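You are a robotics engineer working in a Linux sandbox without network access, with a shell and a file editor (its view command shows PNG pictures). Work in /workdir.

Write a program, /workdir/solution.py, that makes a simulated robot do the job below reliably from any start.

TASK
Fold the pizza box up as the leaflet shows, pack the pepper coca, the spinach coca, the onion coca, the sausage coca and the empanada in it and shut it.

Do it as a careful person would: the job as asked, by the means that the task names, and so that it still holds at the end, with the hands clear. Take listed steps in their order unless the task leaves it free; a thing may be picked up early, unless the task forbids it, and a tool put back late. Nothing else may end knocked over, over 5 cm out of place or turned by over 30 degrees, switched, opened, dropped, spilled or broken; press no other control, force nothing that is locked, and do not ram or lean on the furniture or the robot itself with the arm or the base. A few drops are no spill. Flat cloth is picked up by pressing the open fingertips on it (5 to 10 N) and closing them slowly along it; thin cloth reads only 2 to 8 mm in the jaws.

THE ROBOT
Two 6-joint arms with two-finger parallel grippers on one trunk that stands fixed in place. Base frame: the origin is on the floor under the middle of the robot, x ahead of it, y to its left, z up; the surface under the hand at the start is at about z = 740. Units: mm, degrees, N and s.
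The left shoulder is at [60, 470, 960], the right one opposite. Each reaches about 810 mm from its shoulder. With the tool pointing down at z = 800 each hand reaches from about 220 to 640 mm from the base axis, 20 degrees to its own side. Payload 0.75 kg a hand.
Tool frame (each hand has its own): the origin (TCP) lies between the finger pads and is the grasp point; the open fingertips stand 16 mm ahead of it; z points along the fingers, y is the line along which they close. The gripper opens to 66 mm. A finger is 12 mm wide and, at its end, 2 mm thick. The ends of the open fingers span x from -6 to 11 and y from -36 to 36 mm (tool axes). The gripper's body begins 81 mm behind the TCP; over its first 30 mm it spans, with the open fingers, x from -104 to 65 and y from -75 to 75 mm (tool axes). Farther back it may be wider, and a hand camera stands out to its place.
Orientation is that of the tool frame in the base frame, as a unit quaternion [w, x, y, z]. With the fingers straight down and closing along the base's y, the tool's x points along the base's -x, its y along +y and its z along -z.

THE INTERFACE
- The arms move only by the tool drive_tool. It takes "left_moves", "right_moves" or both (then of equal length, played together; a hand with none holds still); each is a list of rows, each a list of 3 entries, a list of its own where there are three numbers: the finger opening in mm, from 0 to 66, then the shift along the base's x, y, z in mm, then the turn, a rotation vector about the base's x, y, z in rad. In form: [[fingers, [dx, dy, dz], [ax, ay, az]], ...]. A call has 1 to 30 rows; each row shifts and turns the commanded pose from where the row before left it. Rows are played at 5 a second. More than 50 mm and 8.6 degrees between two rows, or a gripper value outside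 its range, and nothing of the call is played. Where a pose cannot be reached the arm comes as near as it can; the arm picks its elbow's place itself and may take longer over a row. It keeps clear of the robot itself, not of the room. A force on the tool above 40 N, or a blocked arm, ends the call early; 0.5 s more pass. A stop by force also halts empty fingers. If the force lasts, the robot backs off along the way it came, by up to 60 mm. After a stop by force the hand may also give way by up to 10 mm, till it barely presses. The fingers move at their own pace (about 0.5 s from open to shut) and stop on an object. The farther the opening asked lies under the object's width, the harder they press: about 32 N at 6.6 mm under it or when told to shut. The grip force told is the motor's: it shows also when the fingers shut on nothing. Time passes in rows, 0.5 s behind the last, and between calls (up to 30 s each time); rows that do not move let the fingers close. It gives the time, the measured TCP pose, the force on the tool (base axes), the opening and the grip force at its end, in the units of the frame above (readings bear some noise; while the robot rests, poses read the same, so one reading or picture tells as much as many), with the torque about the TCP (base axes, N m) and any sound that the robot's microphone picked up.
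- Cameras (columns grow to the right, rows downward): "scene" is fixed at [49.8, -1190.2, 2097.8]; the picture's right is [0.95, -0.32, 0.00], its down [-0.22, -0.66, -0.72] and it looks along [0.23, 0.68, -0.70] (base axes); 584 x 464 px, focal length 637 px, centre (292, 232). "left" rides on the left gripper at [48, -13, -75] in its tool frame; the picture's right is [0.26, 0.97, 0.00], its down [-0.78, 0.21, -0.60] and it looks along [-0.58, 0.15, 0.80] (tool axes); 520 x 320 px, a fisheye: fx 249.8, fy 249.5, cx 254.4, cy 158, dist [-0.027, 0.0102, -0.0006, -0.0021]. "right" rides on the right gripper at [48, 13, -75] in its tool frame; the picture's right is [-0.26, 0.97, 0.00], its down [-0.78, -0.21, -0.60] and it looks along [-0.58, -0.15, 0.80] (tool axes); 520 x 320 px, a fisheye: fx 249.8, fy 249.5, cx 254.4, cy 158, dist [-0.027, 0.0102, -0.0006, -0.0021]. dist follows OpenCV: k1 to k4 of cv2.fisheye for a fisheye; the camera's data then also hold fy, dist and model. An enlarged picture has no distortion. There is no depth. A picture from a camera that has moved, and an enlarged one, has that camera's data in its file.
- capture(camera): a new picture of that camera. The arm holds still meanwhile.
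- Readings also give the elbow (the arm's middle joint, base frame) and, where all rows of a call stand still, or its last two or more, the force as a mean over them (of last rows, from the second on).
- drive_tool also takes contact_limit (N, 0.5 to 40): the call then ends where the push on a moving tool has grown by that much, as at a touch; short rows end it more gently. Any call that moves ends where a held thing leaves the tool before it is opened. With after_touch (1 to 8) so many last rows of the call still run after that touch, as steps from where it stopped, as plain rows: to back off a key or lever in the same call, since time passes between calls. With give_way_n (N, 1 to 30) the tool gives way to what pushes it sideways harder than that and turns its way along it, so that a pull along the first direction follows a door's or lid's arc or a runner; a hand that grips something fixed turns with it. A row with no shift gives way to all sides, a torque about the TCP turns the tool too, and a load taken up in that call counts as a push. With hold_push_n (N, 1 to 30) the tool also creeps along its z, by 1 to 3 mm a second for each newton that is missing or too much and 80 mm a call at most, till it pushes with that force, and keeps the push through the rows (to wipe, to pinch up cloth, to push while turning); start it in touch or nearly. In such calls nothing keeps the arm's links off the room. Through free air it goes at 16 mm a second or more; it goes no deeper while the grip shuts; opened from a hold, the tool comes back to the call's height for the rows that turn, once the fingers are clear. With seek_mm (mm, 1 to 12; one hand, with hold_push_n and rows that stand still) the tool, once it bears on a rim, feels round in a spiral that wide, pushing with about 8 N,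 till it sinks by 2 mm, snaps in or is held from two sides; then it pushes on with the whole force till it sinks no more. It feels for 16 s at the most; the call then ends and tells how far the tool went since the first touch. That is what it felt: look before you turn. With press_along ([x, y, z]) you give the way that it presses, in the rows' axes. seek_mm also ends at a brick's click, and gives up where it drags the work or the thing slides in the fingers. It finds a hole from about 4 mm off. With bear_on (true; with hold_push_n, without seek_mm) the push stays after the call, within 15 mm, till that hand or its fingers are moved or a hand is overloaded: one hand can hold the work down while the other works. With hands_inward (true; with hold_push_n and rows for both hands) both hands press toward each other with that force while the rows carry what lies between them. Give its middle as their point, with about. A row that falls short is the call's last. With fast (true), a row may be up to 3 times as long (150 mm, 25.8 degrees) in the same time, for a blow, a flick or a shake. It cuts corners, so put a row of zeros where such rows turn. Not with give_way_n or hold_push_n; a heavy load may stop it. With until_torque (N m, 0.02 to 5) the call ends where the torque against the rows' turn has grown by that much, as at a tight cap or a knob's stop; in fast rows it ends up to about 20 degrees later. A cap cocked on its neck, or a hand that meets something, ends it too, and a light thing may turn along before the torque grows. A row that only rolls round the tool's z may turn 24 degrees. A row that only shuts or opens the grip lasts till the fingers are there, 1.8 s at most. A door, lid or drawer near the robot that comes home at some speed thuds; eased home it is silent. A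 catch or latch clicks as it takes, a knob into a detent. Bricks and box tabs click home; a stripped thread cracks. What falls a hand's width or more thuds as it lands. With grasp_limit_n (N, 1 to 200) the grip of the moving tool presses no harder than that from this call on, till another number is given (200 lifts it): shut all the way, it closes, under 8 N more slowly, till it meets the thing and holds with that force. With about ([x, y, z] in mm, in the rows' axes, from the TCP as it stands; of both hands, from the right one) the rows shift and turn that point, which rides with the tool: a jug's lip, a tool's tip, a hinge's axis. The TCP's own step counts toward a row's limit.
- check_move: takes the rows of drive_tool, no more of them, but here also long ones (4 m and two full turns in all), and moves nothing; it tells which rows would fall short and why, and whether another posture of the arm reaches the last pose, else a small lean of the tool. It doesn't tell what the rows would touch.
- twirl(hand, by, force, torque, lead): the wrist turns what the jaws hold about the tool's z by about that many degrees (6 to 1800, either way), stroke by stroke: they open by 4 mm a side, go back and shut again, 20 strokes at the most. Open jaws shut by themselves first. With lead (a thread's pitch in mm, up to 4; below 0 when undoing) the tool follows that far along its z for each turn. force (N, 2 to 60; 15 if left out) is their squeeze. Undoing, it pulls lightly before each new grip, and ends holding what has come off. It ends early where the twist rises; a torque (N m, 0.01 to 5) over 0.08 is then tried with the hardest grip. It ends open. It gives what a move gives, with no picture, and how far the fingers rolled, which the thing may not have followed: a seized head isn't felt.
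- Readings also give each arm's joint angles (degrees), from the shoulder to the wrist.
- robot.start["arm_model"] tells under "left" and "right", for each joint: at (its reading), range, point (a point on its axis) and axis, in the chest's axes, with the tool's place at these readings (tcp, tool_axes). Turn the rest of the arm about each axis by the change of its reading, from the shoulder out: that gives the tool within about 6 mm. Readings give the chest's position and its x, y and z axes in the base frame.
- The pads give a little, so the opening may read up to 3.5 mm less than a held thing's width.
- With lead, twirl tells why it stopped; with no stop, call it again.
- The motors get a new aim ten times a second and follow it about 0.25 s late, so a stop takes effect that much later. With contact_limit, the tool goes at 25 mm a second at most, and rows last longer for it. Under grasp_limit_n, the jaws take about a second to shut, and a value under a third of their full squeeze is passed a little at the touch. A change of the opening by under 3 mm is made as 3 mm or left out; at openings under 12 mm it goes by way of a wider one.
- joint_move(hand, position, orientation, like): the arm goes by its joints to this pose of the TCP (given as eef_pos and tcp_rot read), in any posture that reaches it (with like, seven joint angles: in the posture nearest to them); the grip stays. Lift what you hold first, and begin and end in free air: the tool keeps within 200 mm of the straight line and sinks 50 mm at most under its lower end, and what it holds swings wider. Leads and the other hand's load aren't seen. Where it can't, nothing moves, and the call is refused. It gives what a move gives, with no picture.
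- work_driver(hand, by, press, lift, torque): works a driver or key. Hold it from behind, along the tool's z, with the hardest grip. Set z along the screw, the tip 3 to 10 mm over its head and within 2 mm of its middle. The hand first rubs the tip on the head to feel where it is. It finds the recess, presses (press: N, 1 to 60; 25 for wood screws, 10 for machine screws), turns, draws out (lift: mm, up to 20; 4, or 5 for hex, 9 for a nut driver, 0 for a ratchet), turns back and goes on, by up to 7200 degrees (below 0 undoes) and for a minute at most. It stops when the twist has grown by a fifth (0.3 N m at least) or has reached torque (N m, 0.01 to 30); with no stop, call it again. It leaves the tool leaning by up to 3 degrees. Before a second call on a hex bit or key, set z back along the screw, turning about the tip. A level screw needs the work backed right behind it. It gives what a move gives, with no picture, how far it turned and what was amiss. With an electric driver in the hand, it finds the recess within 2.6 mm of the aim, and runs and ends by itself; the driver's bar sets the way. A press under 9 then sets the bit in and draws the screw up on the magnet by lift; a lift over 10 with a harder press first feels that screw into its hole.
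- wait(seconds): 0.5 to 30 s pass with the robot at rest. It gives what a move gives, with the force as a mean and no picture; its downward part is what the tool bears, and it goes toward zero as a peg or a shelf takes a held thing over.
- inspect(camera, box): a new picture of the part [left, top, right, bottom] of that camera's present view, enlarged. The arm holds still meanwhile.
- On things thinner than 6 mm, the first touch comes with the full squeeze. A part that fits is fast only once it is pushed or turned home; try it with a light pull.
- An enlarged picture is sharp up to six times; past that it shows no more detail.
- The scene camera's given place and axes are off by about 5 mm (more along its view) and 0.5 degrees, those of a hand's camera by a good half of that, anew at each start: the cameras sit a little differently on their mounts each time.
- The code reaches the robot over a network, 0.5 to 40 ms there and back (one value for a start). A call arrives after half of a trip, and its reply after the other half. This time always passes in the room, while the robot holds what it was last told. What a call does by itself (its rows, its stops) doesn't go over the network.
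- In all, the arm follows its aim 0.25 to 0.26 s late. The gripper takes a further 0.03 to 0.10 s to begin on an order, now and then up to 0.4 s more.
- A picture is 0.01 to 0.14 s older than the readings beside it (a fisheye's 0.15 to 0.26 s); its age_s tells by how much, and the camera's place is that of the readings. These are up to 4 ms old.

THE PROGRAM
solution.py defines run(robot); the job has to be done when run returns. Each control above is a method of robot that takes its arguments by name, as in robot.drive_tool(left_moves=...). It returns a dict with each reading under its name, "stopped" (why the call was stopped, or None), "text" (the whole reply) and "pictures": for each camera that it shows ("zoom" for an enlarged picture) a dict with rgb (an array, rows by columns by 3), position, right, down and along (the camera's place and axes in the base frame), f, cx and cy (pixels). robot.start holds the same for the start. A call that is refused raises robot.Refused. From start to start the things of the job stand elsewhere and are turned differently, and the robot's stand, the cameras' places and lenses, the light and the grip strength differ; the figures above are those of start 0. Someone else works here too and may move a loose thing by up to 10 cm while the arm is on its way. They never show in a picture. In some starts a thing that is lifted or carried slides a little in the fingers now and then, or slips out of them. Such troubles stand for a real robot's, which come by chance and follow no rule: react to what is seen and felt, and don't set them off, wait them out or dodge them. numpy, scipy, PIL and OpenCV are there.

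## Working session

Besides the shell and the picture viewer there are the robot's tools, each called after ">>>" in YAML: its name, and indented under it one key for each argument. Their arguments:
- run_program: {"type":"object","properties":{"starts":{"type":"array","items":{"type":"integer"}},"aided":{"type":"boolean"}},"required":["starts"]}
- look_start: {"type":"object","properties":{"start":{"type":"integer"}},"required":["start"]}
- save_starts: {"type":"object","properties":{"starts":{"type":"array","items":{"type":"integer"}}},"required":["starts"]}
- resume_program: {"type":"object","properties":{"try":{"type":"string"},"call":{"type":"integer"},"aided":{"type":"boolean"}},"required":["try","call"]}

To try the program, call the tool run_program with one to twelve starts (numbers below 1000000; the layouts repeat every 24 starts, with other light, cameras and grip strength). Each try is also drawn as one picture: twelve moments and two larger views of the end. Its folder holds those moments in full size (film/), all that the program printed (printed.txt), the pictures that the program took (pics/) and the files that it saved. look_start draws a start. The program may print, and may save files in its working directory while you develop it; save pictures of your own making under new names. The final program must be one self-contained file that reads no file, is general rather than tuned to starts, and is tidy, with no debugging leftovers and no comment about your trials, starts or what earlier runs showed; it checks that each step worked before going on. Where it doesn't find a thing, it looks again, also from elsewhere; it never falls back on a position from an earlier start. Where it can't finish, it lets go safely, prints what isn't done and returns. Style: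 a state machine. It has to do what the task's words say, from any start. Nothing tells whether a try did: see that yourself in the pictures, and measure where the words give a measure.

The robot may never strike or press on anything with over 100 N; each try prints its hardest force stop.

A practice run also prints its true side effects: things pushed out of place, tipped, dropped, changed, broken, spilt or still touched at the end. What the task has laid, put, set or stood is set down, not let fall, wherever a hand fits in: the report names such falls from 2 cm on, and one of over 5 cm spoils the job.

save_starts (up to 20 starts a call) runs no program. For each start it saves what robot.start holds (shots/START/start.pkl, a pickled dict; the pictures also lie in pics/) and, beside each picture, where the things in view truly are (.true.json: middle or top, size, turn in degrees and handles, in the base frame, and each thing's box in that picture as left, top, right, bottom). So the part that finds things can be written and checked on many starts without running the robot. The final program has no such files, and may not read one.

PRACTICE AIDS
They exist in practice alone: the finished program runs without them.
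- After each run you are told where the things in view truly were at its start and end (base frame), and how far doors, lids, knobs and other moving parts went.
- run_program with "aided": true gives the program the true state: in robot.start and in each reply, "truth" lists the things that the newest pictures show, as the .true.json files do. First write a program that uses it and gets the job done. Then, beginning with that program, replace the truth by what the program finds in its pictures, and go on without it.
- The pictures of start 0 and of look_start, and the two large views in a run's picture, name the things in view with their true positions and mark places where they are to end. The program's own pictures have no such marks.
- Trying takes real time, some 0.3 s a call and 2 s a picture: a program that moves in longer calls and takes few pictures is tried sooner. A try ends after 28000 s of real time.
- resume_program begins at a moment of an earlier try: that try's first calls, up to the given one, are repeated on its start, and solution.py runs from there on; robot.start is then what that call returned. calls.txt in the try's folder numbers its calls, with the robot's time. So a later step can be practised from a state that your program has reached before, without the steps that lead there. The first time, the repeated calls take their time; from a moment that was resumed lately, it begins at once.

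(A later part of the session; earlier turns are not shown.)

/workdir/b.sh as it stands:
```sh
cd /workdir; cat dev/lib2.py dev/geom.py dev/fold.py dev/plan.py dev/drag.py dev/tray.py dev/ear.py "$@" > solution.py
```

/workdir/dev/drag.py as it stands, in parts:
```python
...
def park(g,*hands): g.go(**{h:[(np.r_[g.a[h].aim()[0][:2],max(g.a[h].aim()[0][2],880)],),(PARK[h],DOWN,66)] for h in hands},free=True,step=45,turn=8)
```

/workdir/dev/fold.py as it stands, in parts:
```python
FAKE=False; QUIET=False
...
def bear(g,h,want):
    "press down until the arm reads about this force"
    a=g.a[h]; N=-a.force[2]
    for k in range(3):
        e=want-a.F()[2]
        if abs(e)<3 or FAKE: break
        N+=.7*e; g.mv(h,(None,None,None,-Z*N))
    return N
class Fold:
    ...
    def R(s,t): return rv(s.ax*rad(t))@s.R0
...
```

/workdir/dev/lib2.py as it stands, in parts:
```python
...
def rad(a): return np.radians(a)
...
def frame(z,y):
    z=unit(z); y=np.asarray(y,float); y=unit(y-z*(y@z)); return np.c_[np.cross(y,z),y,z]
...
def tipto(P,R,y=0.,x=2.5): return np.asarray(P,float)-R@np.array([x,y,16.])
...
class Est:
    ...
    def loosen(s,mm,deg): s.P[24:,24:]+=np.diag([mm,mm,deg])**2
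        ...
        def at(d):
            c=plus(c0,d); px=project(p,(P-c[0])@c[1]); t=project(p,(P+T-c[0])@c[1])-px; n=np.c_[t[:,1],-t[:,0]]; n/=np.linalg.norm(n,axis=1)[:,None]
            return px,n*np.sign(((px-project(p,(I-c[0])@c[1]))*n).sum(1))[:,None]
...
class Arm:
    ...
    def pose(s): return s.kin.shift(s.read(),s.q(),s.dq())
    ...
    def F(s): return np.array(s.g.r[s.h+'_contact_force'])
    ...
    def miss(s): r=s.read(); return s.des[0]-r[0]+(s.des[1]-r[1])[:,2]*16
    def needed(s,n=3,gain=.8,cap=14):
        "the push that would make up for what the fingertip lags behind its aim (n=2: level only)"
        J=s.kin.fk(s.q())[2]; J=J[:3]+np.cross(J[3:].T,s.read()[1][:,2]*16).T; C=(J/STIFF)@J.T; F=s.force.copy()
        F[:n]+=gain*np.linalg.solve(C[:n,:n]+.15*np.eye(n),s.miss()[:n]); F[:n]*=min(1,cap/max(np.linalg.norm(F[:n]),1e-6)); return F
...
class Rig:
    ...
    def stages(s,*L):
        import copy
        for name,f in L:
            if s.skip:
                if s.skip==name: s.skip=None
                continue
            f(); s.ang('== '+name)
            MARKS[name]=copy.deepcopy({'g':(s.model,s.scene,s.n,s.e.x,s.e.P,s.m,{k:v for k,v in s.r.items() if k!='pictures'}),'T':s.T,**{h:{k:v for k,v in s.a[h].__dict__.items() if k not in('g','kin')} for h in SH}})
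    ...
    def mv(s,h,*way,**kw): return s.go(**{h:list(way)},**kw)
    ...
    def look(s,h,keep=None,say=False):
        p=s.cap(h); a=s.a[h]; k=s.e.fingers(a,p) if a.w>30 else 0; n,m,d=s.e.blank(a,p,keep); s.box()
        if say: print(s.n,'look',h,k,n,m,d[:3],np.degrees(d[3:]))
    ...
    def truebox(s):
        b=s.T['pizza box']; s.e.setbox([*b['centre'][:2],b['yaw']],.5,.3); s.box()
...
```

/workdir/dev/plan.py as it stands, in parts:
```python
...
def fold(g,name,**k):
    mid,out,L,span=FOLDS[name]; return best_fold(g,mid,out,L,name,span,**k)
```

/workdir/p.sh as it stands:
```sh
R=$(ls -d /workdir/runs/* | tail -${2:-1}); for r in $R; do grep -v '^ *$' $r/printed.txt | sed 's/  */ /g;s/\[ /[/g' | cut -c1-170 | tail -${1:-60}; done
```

>>> resume_program:
  try: "034_start21"
  call: 25
  aided: true

```text
start 21: the program ran to its end; ended at 71 s after 20 calls; force stops 1, the hardest at 40 N; side effects: none; picture: runs/046_start21/film.png
truly, at the start (base frame, mm): pizza box middle [376.0, 18.0, 741.0], turned 171.0 degrees; pepper coca middle [400.0, 286.0, 760.0], turned -65.0 degrees; pizza box inside top [376.0, 17.0, 743.0], turned 171.0 degrees; spinach coca middle [473.0, 328.0, 760.0], turned -66.0 degrees; onion coca middle [547.0, 371.0, 760.0], turned -56.0 degrees; sausage coca middle [445.0, -457.0, 760.0], turned 99.0 degrees; empanada middle [361.0, -470.0, 760.0], turned 102.0 degrees; pizza box back wall middle [359.0, -98.0, 741.0], turned to -0.0 degrees (shut 90.0, open 0.0); pizza box lid middle [342.0, -208.0, 741.0], turned to 0.0 degrees (shut 90.0, open 0.0); pizza box right back ear middle [233.0, -78.0, 741.0], turned to 0.0 degrees (shut 90.0, open 0.0); pizza box right lid wing middle [226.0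, -194.0, 741.0], turned to 0.0 degrees (shut 90.0, open 0.0); pizza box right front ear middle [268.0, 153.0, 741.0], turned to -0.0 degrees (shut 90.0, open 0.0); pizza box left back ear middle [485.0, -116.0, 741.0], turned to 0.0 degrees (shut 90.0, open 0.0); pizza box left lid wing middle [458.0, -229.0, 741.0], turned to 0.0 degrees (shut 90.0, open 0.0); pizza box front wall middle [394.0, 134.0, 741.0], turned to -0.0 degrees (shut 90.0, open 0.0); pizza box wall top middle [398.0, 163.0, 741.0], turned to -0.0 degrees (shut 90.0, open 0.0)
truly, at the end (base frame, mm): pizza box middle [398.0, 3.0, 741.0], turned 175.0 degrees; pepper coca middle [400.0, 286.0, 760.0], turned -65.0 degrees; pizza box inside top [398.0, 1.0, 743.0], turned 175.0 degrees; spinach coca middle [473.0, 328.0, 760.0], turned -66.0 degrees; onion coca middle [547.0, 371.0, 760.0], turned -56.0 degrees; sausage coca middle [445.0, -457.0, 760.0], turned 99.0 degrees; empanada middle [361.0, -470.0, 760.0], turned 102.0 degrees; pizza box lid flap middle [368.0, -333.0, 742.0], turned to 0.2 degrees (shut 90.0, open 0.0); serving board middle [403.0, -463.0, 745.0], turned 99.0 degrees; pizza box right lid wing middle [261.0, -219.0, 742.0], turned to 0.2 degrees (shut 90.0, open 0.0); serving board middle [473.0, 328.0, 745.0], turned -60.0 degrees; pizza box lid middle [378.0, -225.0, 741.0], turned to -0.0 degrees (shut 90.0, open 0.0); pizza box inner wall middle [413.0, 177.0, 742.0], turned to -0.0 degrees (shut 90.0, open 0.0); pizza box right front ear middle [281.0, 131.0, 742.0], turned to 0.0 degrees (shut 90.0, open 0.0); pizza box left lid wing middle [494.0, -239.0, 742.0], turned to 0.2 degrees (shut 90.0, open 0.0); pizza box wall top middle [410.0, 149.0, 742.0],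 turned to -0.0 degrees (shut 90.0, open 0.0)
truly, parts that move: pizza box back wall turns from 90 (shut) to 0 (open) degrees: -0 at the start, -0 to 0.1 on the way, 0 at the end; pizza box lid turns from 90 (shut) to 0 (open) degrees: 0 at the start, -0.1 to 0 on the way, -0 at the end; pizza box right back ear turns from 90 (shut) to 0 (open) degrees: 0 at the start, 0 to 0.1 on the way, 0.1 at the end; pizza box right lid wing turns from 90 (shut) to 0 (open) degrees: 0 at the start, 0 to 0.2 on the way, 0.2 at the end; pizza box right front ear turns from 90 (shut) to 0 (open) degrees: -0 at the start, -0 to -0 on the way, 0 at the end; pizza box left back ear turns from 90 (shut) to 0 (open) degrees: 0 at the start, 0 to 0.1 on the way, -0 at the end; pizza box left lid wing turns from 90 (shut) to 0 (open) degrees: 0 at the start, 0 to 0.2 on the way, 0.2 at the end; pizza box front wall turns from 90 (shut) to 0 (open) degrees: -0 at the start, -0 to 0.3 on the way, 0 at the end
 4
t-3 I[12.7  0.1] O[41.1 -1. ] w28.5 g7 a0.0 sh-0.6 F[10.3 13. ] 399 3
t4 I[11.7  0.5] O[36.1  2.1] w24.4 g0 a-0.0 sh-0.7 F[ 9.4 12.8] 398 3
44 off box 398 3 741 175  
                                                                                                                                                                                                                                                                                                                                                                                                                                                                                                                                                                                                                                                                                                                            
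45 == t box 398 3 741 175
```

```bash
cd /workdir; sh p.sh
```

```text
t-3 I[-1.8 4.5] O[54.6 1.5] w56.4 g1 a0.1 sh1.0 F[1. 20.4] 389 15
!! 31 left stopped in row 2 (left hand): the force on the tool passed its limit a []
t-3 I[9.9 4.3] O[50.7 2.2] w40.9 g0 a0.1 sh0.5 F[0.1 -0.4] 393 14
t4 I[13.4 4.4] O[37.8 5.5] w24.4 g0 a-0.0 sh-1.0 F[6.1 7.8] 399 8
33 off box 405 4 742 175 
t-3 I[-0.6 -0.4] O[54.7 -2.7] w55.4 g0 a0.1 sh-0.2 F[3.8 20.3] 405 4
t-3 I[12.7 0.1] O[41.1 -1. ] w28.5 g7 a0.0 sh-0.6 F[10.3 13. ] 399 3
t4 I[11.7 0.5] O[36.1 2.1] w24.4 g0 a-0.0 sh-0.7 F[9.4 12.8] 398 3
44 off box 398 3 741 175 
45 == t box 398 3 741 175 
```

```bash
cd /workdir
cat > dev/e23.py <<'E'
def pry(s,first=False,top=16,want=27,grip=22,P=4):
    g,h=s.g,s.h; s.frame(); t0=-5.2; a=s.a
    def out(t,o=0,z=0,w=66,F=None): return tipto(s.H+s.o*(s.L+o)+Z*z,s.R(t),s.so*33,s.xc),s.R(t),w,F
    def tips(): p,R=a.pose(); w=g.r[h+'_width']; return [p+R@[s.xc,k*s.so*w/2,16] for k in(-1,1)]
    A=lambda:g.T[s.name]['now'] if not FAKE else 9
    if first: g.mv(h,out(t0,4,70),free=True,step=45,turn=8); g.e.loosen(4,2); g.look(h)
    g.truebox(); s.frame()
    g.mv(h,out(t0,4,15),free=True); g.mv(h,out(t0,4,15),out(t0,4,6),free=True,step=12)
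    g.mv(h,out(t0,4,0),(None,None,None,-Z*5),out(t0,-2,0,66,-Z*5-s.o*3),step=3)
    if a.miss()@s.o<-1: g.mv(h,(None,None,None,a.needed(2,.9,8)))
    o=(tips()[1]-s.H)@s.o-s.L; g.mv(h,out(t0,o,0,66,-Z*16-s.o*P)); N=bear(g,h,24); z0=tips()[1][2]; txt=f'o{o:.1f} dz{tips()[0][2]-z0:.1f}'; F=-Z*N-s.o*P
    g.mv(h,*[out(t,o,max(0,t+2.6)*1.1,w,F) for t,w in((-4.6,63),(-4,63),(-3.4,60),(-2.9,60),(-2.4,57),(-1.9,57),(-1.3,54),(-.6,54),(0,51),(1.5,51))],grasp_limit_n=grip)
    I,O=tips(); w=g.r[h+'_width']; txt+=f' w{w:.0f} a{A():.1f} h{O[2]-z0-s.L*np.sin(rad(A())):.2f} F{a.F()[2]:.0f}'
    I=np.r_[I[:2],743]; N=bear(g,h,want); F=-Z*N-s.o*P; d=w-s.L
    for al in (top-5,top):
        t=np.degrees(np.arctan2(s.L*np.sin(rad(al))-3,s.L*np.cos(rad(al))+d)); g.mv(h,s.at(I,t,w-al/25,13,F),turn=3)
        txt+=f" | a{A():.1f} w{g.r[h+'_width']:.0f} g{g.r[h+'_grip_force']:.0f} F{a.F()@s.o:.0f},{a.F()[2]:.0f}"
        if A()<2: break
    g.mv(h,(None,None,None,-Z*5),s.at(I,t,66),(None,),(None,None,None,[0,0,0]),s.at(I+Z*25,0,66),late=True)
    print(txt,f'r{A():.1f}',*map(int,g.T['pizza box']['centre'][:2])); return A()
def main(g,robot):
    def t():
        g.strict=False
        for name in ('left lid wing','lid flap','right side','left side'):
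            g.truebox(); k,m=fold(g,name); print(name,k.h,k.lean0,round(m,1))
            if m>0:
                for i in range(3):
                    if pry(k,first=i==0)>1.2: break
                park(g,k.h)
        print(' '*700)
    g.stages(('place',0),('t',t))
RESUME=('034_start21','place')
E
sh b.sh dev/e23.py
```

```text
(no output)
```

>>> resume_program:
  try: "034_start21"
  call: 25
  aided: true

```text
start 21: the program ran to its end; ended at 258 s after 158 calls; force stops 6, the hardest at 41 N; side effects: none; picture: runs/047_start21/film.png
truly, at the start (base frame, mm): pizza box middle [376.0, 18.0, 741.0], turned 171.0 degrees; pepper coca middle [400.0, 286.0, 760.0], turned -65.0 degrees; pizza box inside top [376.0, 17.0, 743.0], turned 171.0 degrees; spinach coca middle [473.0, 328.0, 760.0], turned -66.0 degrees; onion coca middle [547.0, 371.0, 760.0], turned -56.0 degrees; sausage coca middle [445.0, -457.0, 760.0], turned 99.0 degrees; empanada middle [361.0, -470.0, 760.0], turned 102.0 degrees; pizza box back wall middle [359.0, -98.0, 741.0], turned to -0.0 degrees (shut 90.0, open 0.0); pizza box lid middle [342.0, -208.0, 741.0], turned to 0.0 degrees (shut 90.0, open 0.0); pizza box right back ear middle [233.0, -78.0, 741.0], turned to 0.0 degrees (shut 90.0, open 0.0); pizza box right lid wing middle [226.0, -194.0, 741.0], turned to 0.0 degrees (shut 90.0, open 0.0); pizza box right front ear middle [268.0, 153.0, 741.0], turned to -0.0 degrees (shut 90.0, open 0.0); pizza box left back ear middle [485.0, -116.0, 741.0], turned to 0.0 degrees (shut 90.0, open 0.0); pizza box left lid wing middle [458.0, -229.0, 741.0], turned to 0.0 degrees (shut 90.0, open 0.0); pizza box front wall middle [394.0, 134.0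, 741.0], turned to -0.0 degrees (shut 90.0, open 0.0); pizza box wall top middle [398.0, 163.0, 741.0], turned to -0.0 degrees (shut 90.0, open 0.0)
truly, at the end (base frame, mm): pizza box middle [376.0, 44.0, 741.0], turned 164.0 degrees; pepper coca middle [397.0, 316.0, 760.0], turned -71.0 degrees; pizza box inside top [375.0, 42.0, 743.0], turned 164.0 degrees; spinach coca middle [475.0, 350.0, 760.0], turned -73.0 degrees; onion coca middle [554.0, 383.0, 760.0], turned -64.0 degrees; sausage coca middle [445.0, -457.0, 760.0], turned 99.0 degrees; empanada middle [361.0, -470.0, 760.0], turned 102.0 degrees; pizza box lid flap middle [284.0, -281.0, 742.0], turned to 0.2 degrees (shut 90.0, open 0.0); serving board middle [403.0, -463.0, 745.0], turned 99.0 degrees; serving board middle [476.0, 351.0, 745.0], turned -67.0 degrees; pizza box right front ear middle [286.0, 191.0, 742.0], turned to 0.3 degrees (shut 90.0, open 0.0); pizza box lid middle [313.0, -177.0, 742.0], turned to -0.0 degrees (shut 90.0, open 0.0); pizza box left lid wing middle [425.0, -212.0, 742.0], turned to 0.4 degrees (shut 90.0, open 0.0); pizza box inner wall middle [423.0, 211.0, 743.0], turned to 0.6 degrees (shut 90.0, open 0.0); pizza box wall top middle [416.0, 184.0, 742.0], turned to 0.7 degrees (shut 90.0, open 0.0); pizza box front wall middle [408.0, 156.0, 742.0], turned to 0.5 degrees (shut 90.0, open 0.0)
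truly, parts that move: pizza box back wall turns from 90 (shut) to 0 (open) degrees: -0 at the start, -0.2 to 0.3 on the way, 0 at the end; pizza box lid turns from 90 (shut) to 0 (open) degrees: 0 at the start, -0.4 to 0.2 on the way, -0 at the end; pizza box right back ear turns from 90 (shut) to 0 (open) degrees: 0 at the start, 0 to 0.4 on the way, 0.4 at the end; pizza box right lid wing turns from 90 (shut) to 0 (open) degrees: 0 at the start, 0 to 0.8 on the way, 0.7 at the end; pizza box right front ear turns from 90 (shut) to 0 (open) degrees: -0 at the start, -0 to 0.3 on the way, 0.3 at the end; pizza box left back ear turns from 90 (shut) to 0 (open) degrees: 0 at the start, 0 to 0.9 on the way, 0.8 at the end; pizza box left lid wing turns from 90 (shut) to 0 (open) degrees: 0 at the start, 0 to 14.4 on the way, 0.4 at the end; pizza box front wall turns from 90 (shut) to 0 (open) degrees: -0 at the start, -0 to 1 on the way, 0.5 at the end
18 | a9.4 w47 g14 F13,22 | a12.2 w47 g13 F13,23 r0.1 388 41
o-0.3 dz3.1 w55 a4.9 h0.78 F16 | a8.6 w47 g13 F12,22 | a11.9 w47 g13 F12,24 r0.1 376 44
                                                                                                                                                                                                                                                                                                                                                                                                                                                                                                                                                                                                                                                                                                                            
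183 == t box 376 44 741 164  FW=0.5 WT=0.7 IW=0.6
```

```bash
cd /workdir; sh p.sh
```

```text
left lid wing right 6 1.0
o-1.7 dz4.0 w61 a5.9 h0.42 F24 | a9.5 w61 g20 F14,21 | a14.4 w61 g20 F14,23 r0.2 388 17
o-3.5 dz4.0 w61 a5.7 h-0.05 F26 | a9.4 w61 g20 F15,27 | a13.5 w60 g21 F16,28 r0.2 382 18
o-2.1 dz3.3 w64 a6.4 h0.18 F27 | a10.3 w63 g21 F14,26 | a14.3 w63 g20 F15,26 r0.2 379 18
lid flap right 6 1.2
!! 71 right stopped in row 4 (right hand): the force on the tool passed its limit []
o3.8 dz5.6 w60 a-0.0 h-0.06 F8 | a9.6 w51 g10 F13,24 | a13.5 w51 g10 F12,23 r0.1 380 31
o1.0 dz5.7 w57 a4.4 h-0.02 F36 | a8.5 w50 g14 F9,21 | a12.7 w50 g12 F11,25 r0.7 378 39
o-1.5 dz5.7 w58 a5.6 h-0.14 F28 | a9.1 w54 g20 F11,24 | a13.6 w54 g19 F12,25 r0.2 376 50
right side left 6 1.1
!! 112 left None ["row 3 (row 3: the arm would meet the robot's body; short by 5.0 mm and 1.0 degrees)"]
!! 113 left None ["row 2 (row 2: the arm would meet the robot's body; short by 5.0 mm and 1.0 degrees)"]
!! 114 left None ["row 2 (row 2: the arm would meet the robot's body; short by 5.0 mm and 1.0 degrees)"]
!! 115 left None ["row 1 (row 1: the arm would meet the robot's body; short by 6.0 mm and 1.0 degrees)"]
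!! 116 left None ["row 1 (row 1: the arm would meet the robot's body; short by 9.0 mm and 1.0 degrees)"]
!! 117 left None ["row 1 (row 1: the arm would meet the robot's body; short by 9.0 mm and 1.0 degrees)"]
!! 118 left None ["row 1 (row 1: the arm would meet the robot's body; short by 8.0 mm and 1.0 degrees)"]
!! 119 left stopped in row 4 (left hand): the force on the tool passed its limit a []
o3.3 dz6.1 w65 a0.3 h-0.27 F15 | a3.7 w51 g1 F-1,6 | a1.0 w48 g0 F14,24 r1.0 383 47
!! 130 left stopped in row 2 (left hand): the force on the tool passed its limit a []
!! 131 left stopped in row 9 (left hand): the force on the tool passed its limit a []
!! 132 left stopped in row 11 (left hand): the force on the tool passed its limit []
!! 133 left stopped in row 10 (left hand): the force on the tool passed its limit []
o2.9 dz6.0 w53 a3.8 h-0.97 F34 | a-0.0 w39 g0 F0,5 r0.0 396 42
o-1.5 dz5.5 w56 a3.1 h-0.18 F27 | a8.2 w56 g21 F12,26 | a12.5 w56 g21 F13,26 r0.1 407 37
left side right 18 1.5
o-1.0 dz3.1 w54 a5.0 h-0.11 F16 | a9.3 w47 g12 F12,20 | a12.5 w47 g13 F12,23 r0.1 398 40
o-0.1 dz2.9 w55 a5.1 h-0.03 F18 | a9.4 w47 g14 F13,22 | a12.2 w47 g13 F13,23 r0.1 388 41
o-0.3 dz3.1 w55 a4.9 h0.78 F16 | a8.6 w47 g13 F12,22 | a11.9 w47 g13 F12,24 r0.1 376 44
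183 == t box 376 44 741 164 FW=0.5 WT=0.7 IW=0.6
```

```bash
cd /workdir; cat > dev/e24.py <<'E'
def pry(s,first=False,want=27,P=3):
    g,h=s.g,s.h; s.frame(); t0=-3.3; a=s.a; d=62.5-s.L
    def tips(): p,R=a.pose(); w=g.r[h+'_width']; return [p+R@[s.xc,k*s.so*w/2,16] for k in(-1,1)]
    A=lambda:g.T[s.name]['now'] if not FAKE else 9
    W=lambda:g.r[h+'_width']
    if first: g.mv(h,s.at(s.H-s.o*d+Z*70,t0,66),free=True,step=45,turn=8); g.e.loosen(4,2); g.look(h)
    g.truebox(); s.frame(); I=s.H-s.o*d+Z*3
    g.mv(h,s.at(I+Z*14,t0,66),free=True); g.mv(h,s.at(I+Z*14,t0,66),s.at(I+Z*6,t0,66),free=True,step=12)
    g.mv(h,s.at(I,t0,66),(None,None,None,-Z*10),step=3); N=bear(g,h,20); F=-Z*N-s.o*P
    g.mv(h,s.at(I,t0,62.5,6,F),(None,),(None,),late=True); I,O=tips(); txt=f'dz{I[2]-O[2]:.1f} w{W():.0f} g{g.r[h+"_grip_force"]:.0f} F{a.F()[2]:.0f}'
    for al in (2,13,17,21,27):
        if al<14: N=bear(g,h,want); F=-Z*N-s.o*P; I=np.r_[tips()[0][:2],743]; w=W(); d=w-s.L+1
        t=np.degrees(np.arctan2(s.L*np.sin(rad(al))-3,s.L*np.cos(rad(al))+d))+.5; g.mv(h,s.at(I,t,w-al*al/500,11 if al>2 else 8,F),turn=3)
        txt+=f" |a{A():.0f} w{W():.0f} g{g.r[h+'_grip_force']:.0f} F{a.F()@s.o:.0f},{a.F()[2]:.0f}"
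        if A()<2 and al>2: break
    g.mv(h,(None,None,None,-Z*5),s.at(I,t,66),(None,),(None,None,None,[0,0,0]),s.at(I+Z*25,0,66),late=True)
    print(txt,f'r{A():.1f}',*map(int,g.T['pizza box']['centre'][:2])); return A()
def main(g,robot):
    def t():
        g.strict=False
        for name in ('left lid wing','left side','lid flap','right side'):
            g.truebox(); k,m=fold(g,name); print(name,k.h,k.lean0,round(m,1))
            if m>0:
                for i in range(3):
                    if pry(k,first=i==0)>1.5: break
                park(g,k.h)
        print(' '*700)
    g.stages(('place',0),('t',t))
RESUME=('034_start21','place')
E
sh b.sh dev/e24.py
```

```text
(no output)
```

>>> resume_program:
  try: "034_start21"
  call: 25
  aided: true

```text
start 21: the program ran to its end; ended at 155 s after 89 calls; force stops 3, the hardest at 40 N; side effects: none; picture: runs/048_start21/film.png
truly, at the start (base frame, mm): pizza box middle [376.0, 18.0, 741.0], turned 171.0 degrees; pepper coca middle [400.0, 286.0, 760.0], turned -65.0 degrees; pizza box inside top [376.0, 17.0, 743.0], turned 171.0 degrees; spinach coca middle [473.0, 328.0, 760.0], turned -66.0 degrees; onion coca middle [547.0, 371.0, 760.0], turned -56.0 degrees; sausage coca middle [445.0, -457.0, 760.0], turned 99.0 degrees; empanada middle [361.0, -470.0, 760.0], turned 102.0 degrees; pizza box back wall middle [359.0, -98.0, 741.0], turned to -0.0 degrees (shut 90.0, open 0.0); pizza box lid middle [342.0, -208.0, 741.0], turned to 0.0 degrees (shut 90.0, open 0.0); pizza box right back ear middle [233.0, -78.0, 741.0], turned to 0.0 degrees (shut 90.0, open 0.0); pizza box right lid wing middle [226.0, -194.0, 741.0], turned to 0.0 degrees (shut 90.0, open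 0.0); pizza box right front ear middle [268.0, 153.0, 741.0], turned to -0.0 degrees (shut 90.0, open 0.0); pizza box left back ear middle [485.0, -116.0, 741.0], turned to 0.0 degrees (shut 90.0, open 0.0); pizza box left lid wing middle [458.0, -229.0, 741.0], turned to 0.0 degrees (shut 90.0, open 0.0); pizza box front wall middle [394.0, 134.0, 741.0], turned to -0.0 degrees (shut 90.0, open 0.0); pizza box wall top middle [398.0, 163.0, 741.0], turned to -0.0 degrees (shut 90.0, open 0.0)
truly, at the end (base frame, mm): pizza box middle [386.0, 35.0, 741.0], turned 172.0 degrees; pepper coca middle [396.0, 302.0, 760.0], turned -69.0 degrees; pizza box inside top [386.0, 33.0, 743.0], turned 172.0 degrees; spinach coca middle [473.0, 339.0, 760.0], turned -70.0 degrees; onion coca middle [549.0, 376.0, 760.0], turned -61.0 degrees; sausage coca middle [445.0, -457.0, 760.0], turned 99.0 degrees; empanada middle [361.0, -470.0, 760.0], turned 102.0 degrees; pizza box lid flap middle [341.0, -299.0, 742.0], turned to 0.2 degrees (shut 90.0, open 0.0); serving board middle [403.0, -463.0, 745.0], turned 99.0 degrees; serving board middle [472.0, 340.0, 745.0], turned -65.0 degrees; pizza box lid middle [355.0, -192.0, 742.0], turned to -0.0 degrees (shut 90.0, open 0.0); pizza box inner wall middle [409.0, 208.0, 742.0], turned to -0.0 degrees (shut 90.0, open 0.0); pizza box right lid wing middle [239.0, -180.0, 742.0], turned to 0.5 degrees (shut 90.0, open 0.0); pizza box right front ear middle [275.0, 168.0, 744.0], turned to 0.1 degrees (shut 90.0, open 0.0); pizza box wall top middle [405.0, 180.0, 742.0], turned to -0.0 degrees (shut 90.0, open 0.0); pizza box left lid wing middle [471.0, -211.0, 744.0], turned to 6.8 degrees (shut 90.0, open 0.0)
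truly, parts that move: pizza box back wall turns from 90 (shut) to 0 (open) degrees: -0 at the start, -0.1 to 0.3 on the way, 0 at the end; pizza box lid turns from 90 (shut) to 0 (open) degrees: 0 at the start, -0.3 to 0.1 on the way, -0 at the end; pizza box right back ear turns from 90 (shut) to 0 (open) degrees: 0 at the start, 0 to 0.1 on the way, 0 at the end; pizza box right lid wing turns from 90 (shut) to 0 (open) degrees: 0 at the start, 0 to 0.5 on the way, 0.5 at the end; pizza box right front ear turns from 90 (shut) to 0 (open) degrees: -0 at the start, -0 to 0.2 on the way, 0.1 at the end; pizza box left back ear turns from 90 (shut) to 0 (open) degrees: 0 at the start, 0 to 0.1 on the way, 0.1 at the end; pizza box left lid wing turns from 90 (shut) to 0 (open) degrees: 0 at the start, 0 to 24.4 on the way, 6.8 at the end; pizza box front wall turns from 90 (shut) to 0 (open) degrees: -0 at the start, -0 to 0.3 on the way, 0.3 at the end
 38
right side left 6 1.3
dz3.3 w58 g4 F21 |a1 w51 g4 F10,23 |a10 w48 g20 F11,24 |a14 w48 g19 F12,26 |a17 w48 g20 F12,25 |a23 w48 g20 F13,27 r4.9 386 35
                                                                                                                                                                                                                                                                                                                                                                                                                                                                                                                                                                                                                                                                                                                            
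114 == t box 386 35 741 172  RLW=0.5 LLW=6.8
```

```bash
cd /workdir; sh p.sh
```

```text
left lid wing right 6 1.0
dz3.0 w59 g4 F8 |a3 w58 g16 F15,26 |a12 w58 g22 F15,26 |a15 w57 g22 F15,25 |a19 w57 g22 F15,26 |a24 w55 g18 F14,30 r6.8 385 16
left side right 12 1.7
dz2.9 w59 g7 F12 |a3 w59 g17 F13,21 |a11 w54 g15 F14,25 |a15 w54 g15 F14,27 |a18 w54 g16 F13,27 |a22 w54 g15 F14,28 r4.7 380 17
lid flap right 6 1.4
!! 73 right stopped in row 3 (right hand): the force on the tool passed its limit []
!! 74 right stopped in row 3 (right hand): the force on the tool passed its limit []
dz2.8 w59 g6 F20 |a3 w52 g3 F4,2 |a0 w56 g2 F-4,6 r1.2 379 27
!! 86 right stopped in row 2 (right hand): the force on the tool passed its limit []
dz2.8 w59 g5 F18 |a3 w54 g7 F4,8 |a11 w53 g18 F10,35 |a0 w62 g0 F1,8 r0.2 381 33
dz3.1 w59 g3 F23 |a-0 w51 g2 F8,19 |a0 w38 g0 F6,20 r0.2 380 38
right side left 6 1.3
dz3.3 w58 g4 F21 |a1 w51 g4 F10,23 |a10 w48 g20 F11,24 |a14 w48 g19 F12,26 |a17 w48 g20 F12,25 |a23 w48 g20 F13,27 r4.9 386 35
114 == t box 386 35 741 172 RLW=0.5 LLW=6.8
```

```bash
cd /workdir && ls && ls dev && wc -l dev/*.py
```

```text
b.sh
dev
last.sh
mont.py
p.sh
pics
runs
shots
solution.py
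start0
view
an1.py
an2.py
an3.py
an4.py
an5.py
cal1.pkl
cal1.py
cal2.py
cal3.py
cal4.py
cal5.py
drag.py
e1.py
e10.py
e11.py
e12.py
e13.py
e14.py
e15.py
e16.py
e17.py
e18.py
e19.py
e2.py
e20.py
e21.py
e22.py
e23.py
e24.py
e3.py
e4.py
e5.py
e6.py
e7.py
e8.py
e9.py
ear.py
fake.py
fold.py
geom.py
lay.py
lib0.py
lib1.py
lib2.py
plan.py
rect.npy
t1.py
tray.py
vis0.py
    23 dev/an1.py
    18 dev/an2.py
    18 dev/an3.py
    21 dev/an4.py
    12 dev/an5.py
    14 dev/cal1.py
    20 dev/cal2.py
    14 dev/cal3.py
    35 dev/cal4.py
    46 dev/cal5.py
    27 dev/drag.py
    25 dev/e1.py
    22 dev/e10.py
    48 dev/e11.py
    37 dev/e12.py
     8 dev/e13.py
    26 dev/e14.py
    19 dev/e15.py
    13 dev/e16.py
    25 dev/e17.py
    23 dev/e18.py
    27 dev/e19.py
    23 dev/e2.py
    24 dev/e20.py
     5 dev/e21.py
    22 dev/e22.py
    32 dev/e23.py
    29 dev/e24.py
    28 dev/e3.py
    27 dev/e4.py
    12 dev/e5.py
    21 dev/e6.py
    21 dev/e7.py
    10 dev/e8.py
    19 dev/e9.py
    20 dev/ear.py
    43 dev/fake.py
    74 dev/fold.py
    26 dev/geom.py
    22 dev/lay.py
   135 dev/lib0.py
   155 dev/lib1.py
   282 dev/lib2.py
    26 dev/plan.py
     7 dev/t1.py
    34 dev/tray.py
    70 dev/vis0.py
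  1688 total
```

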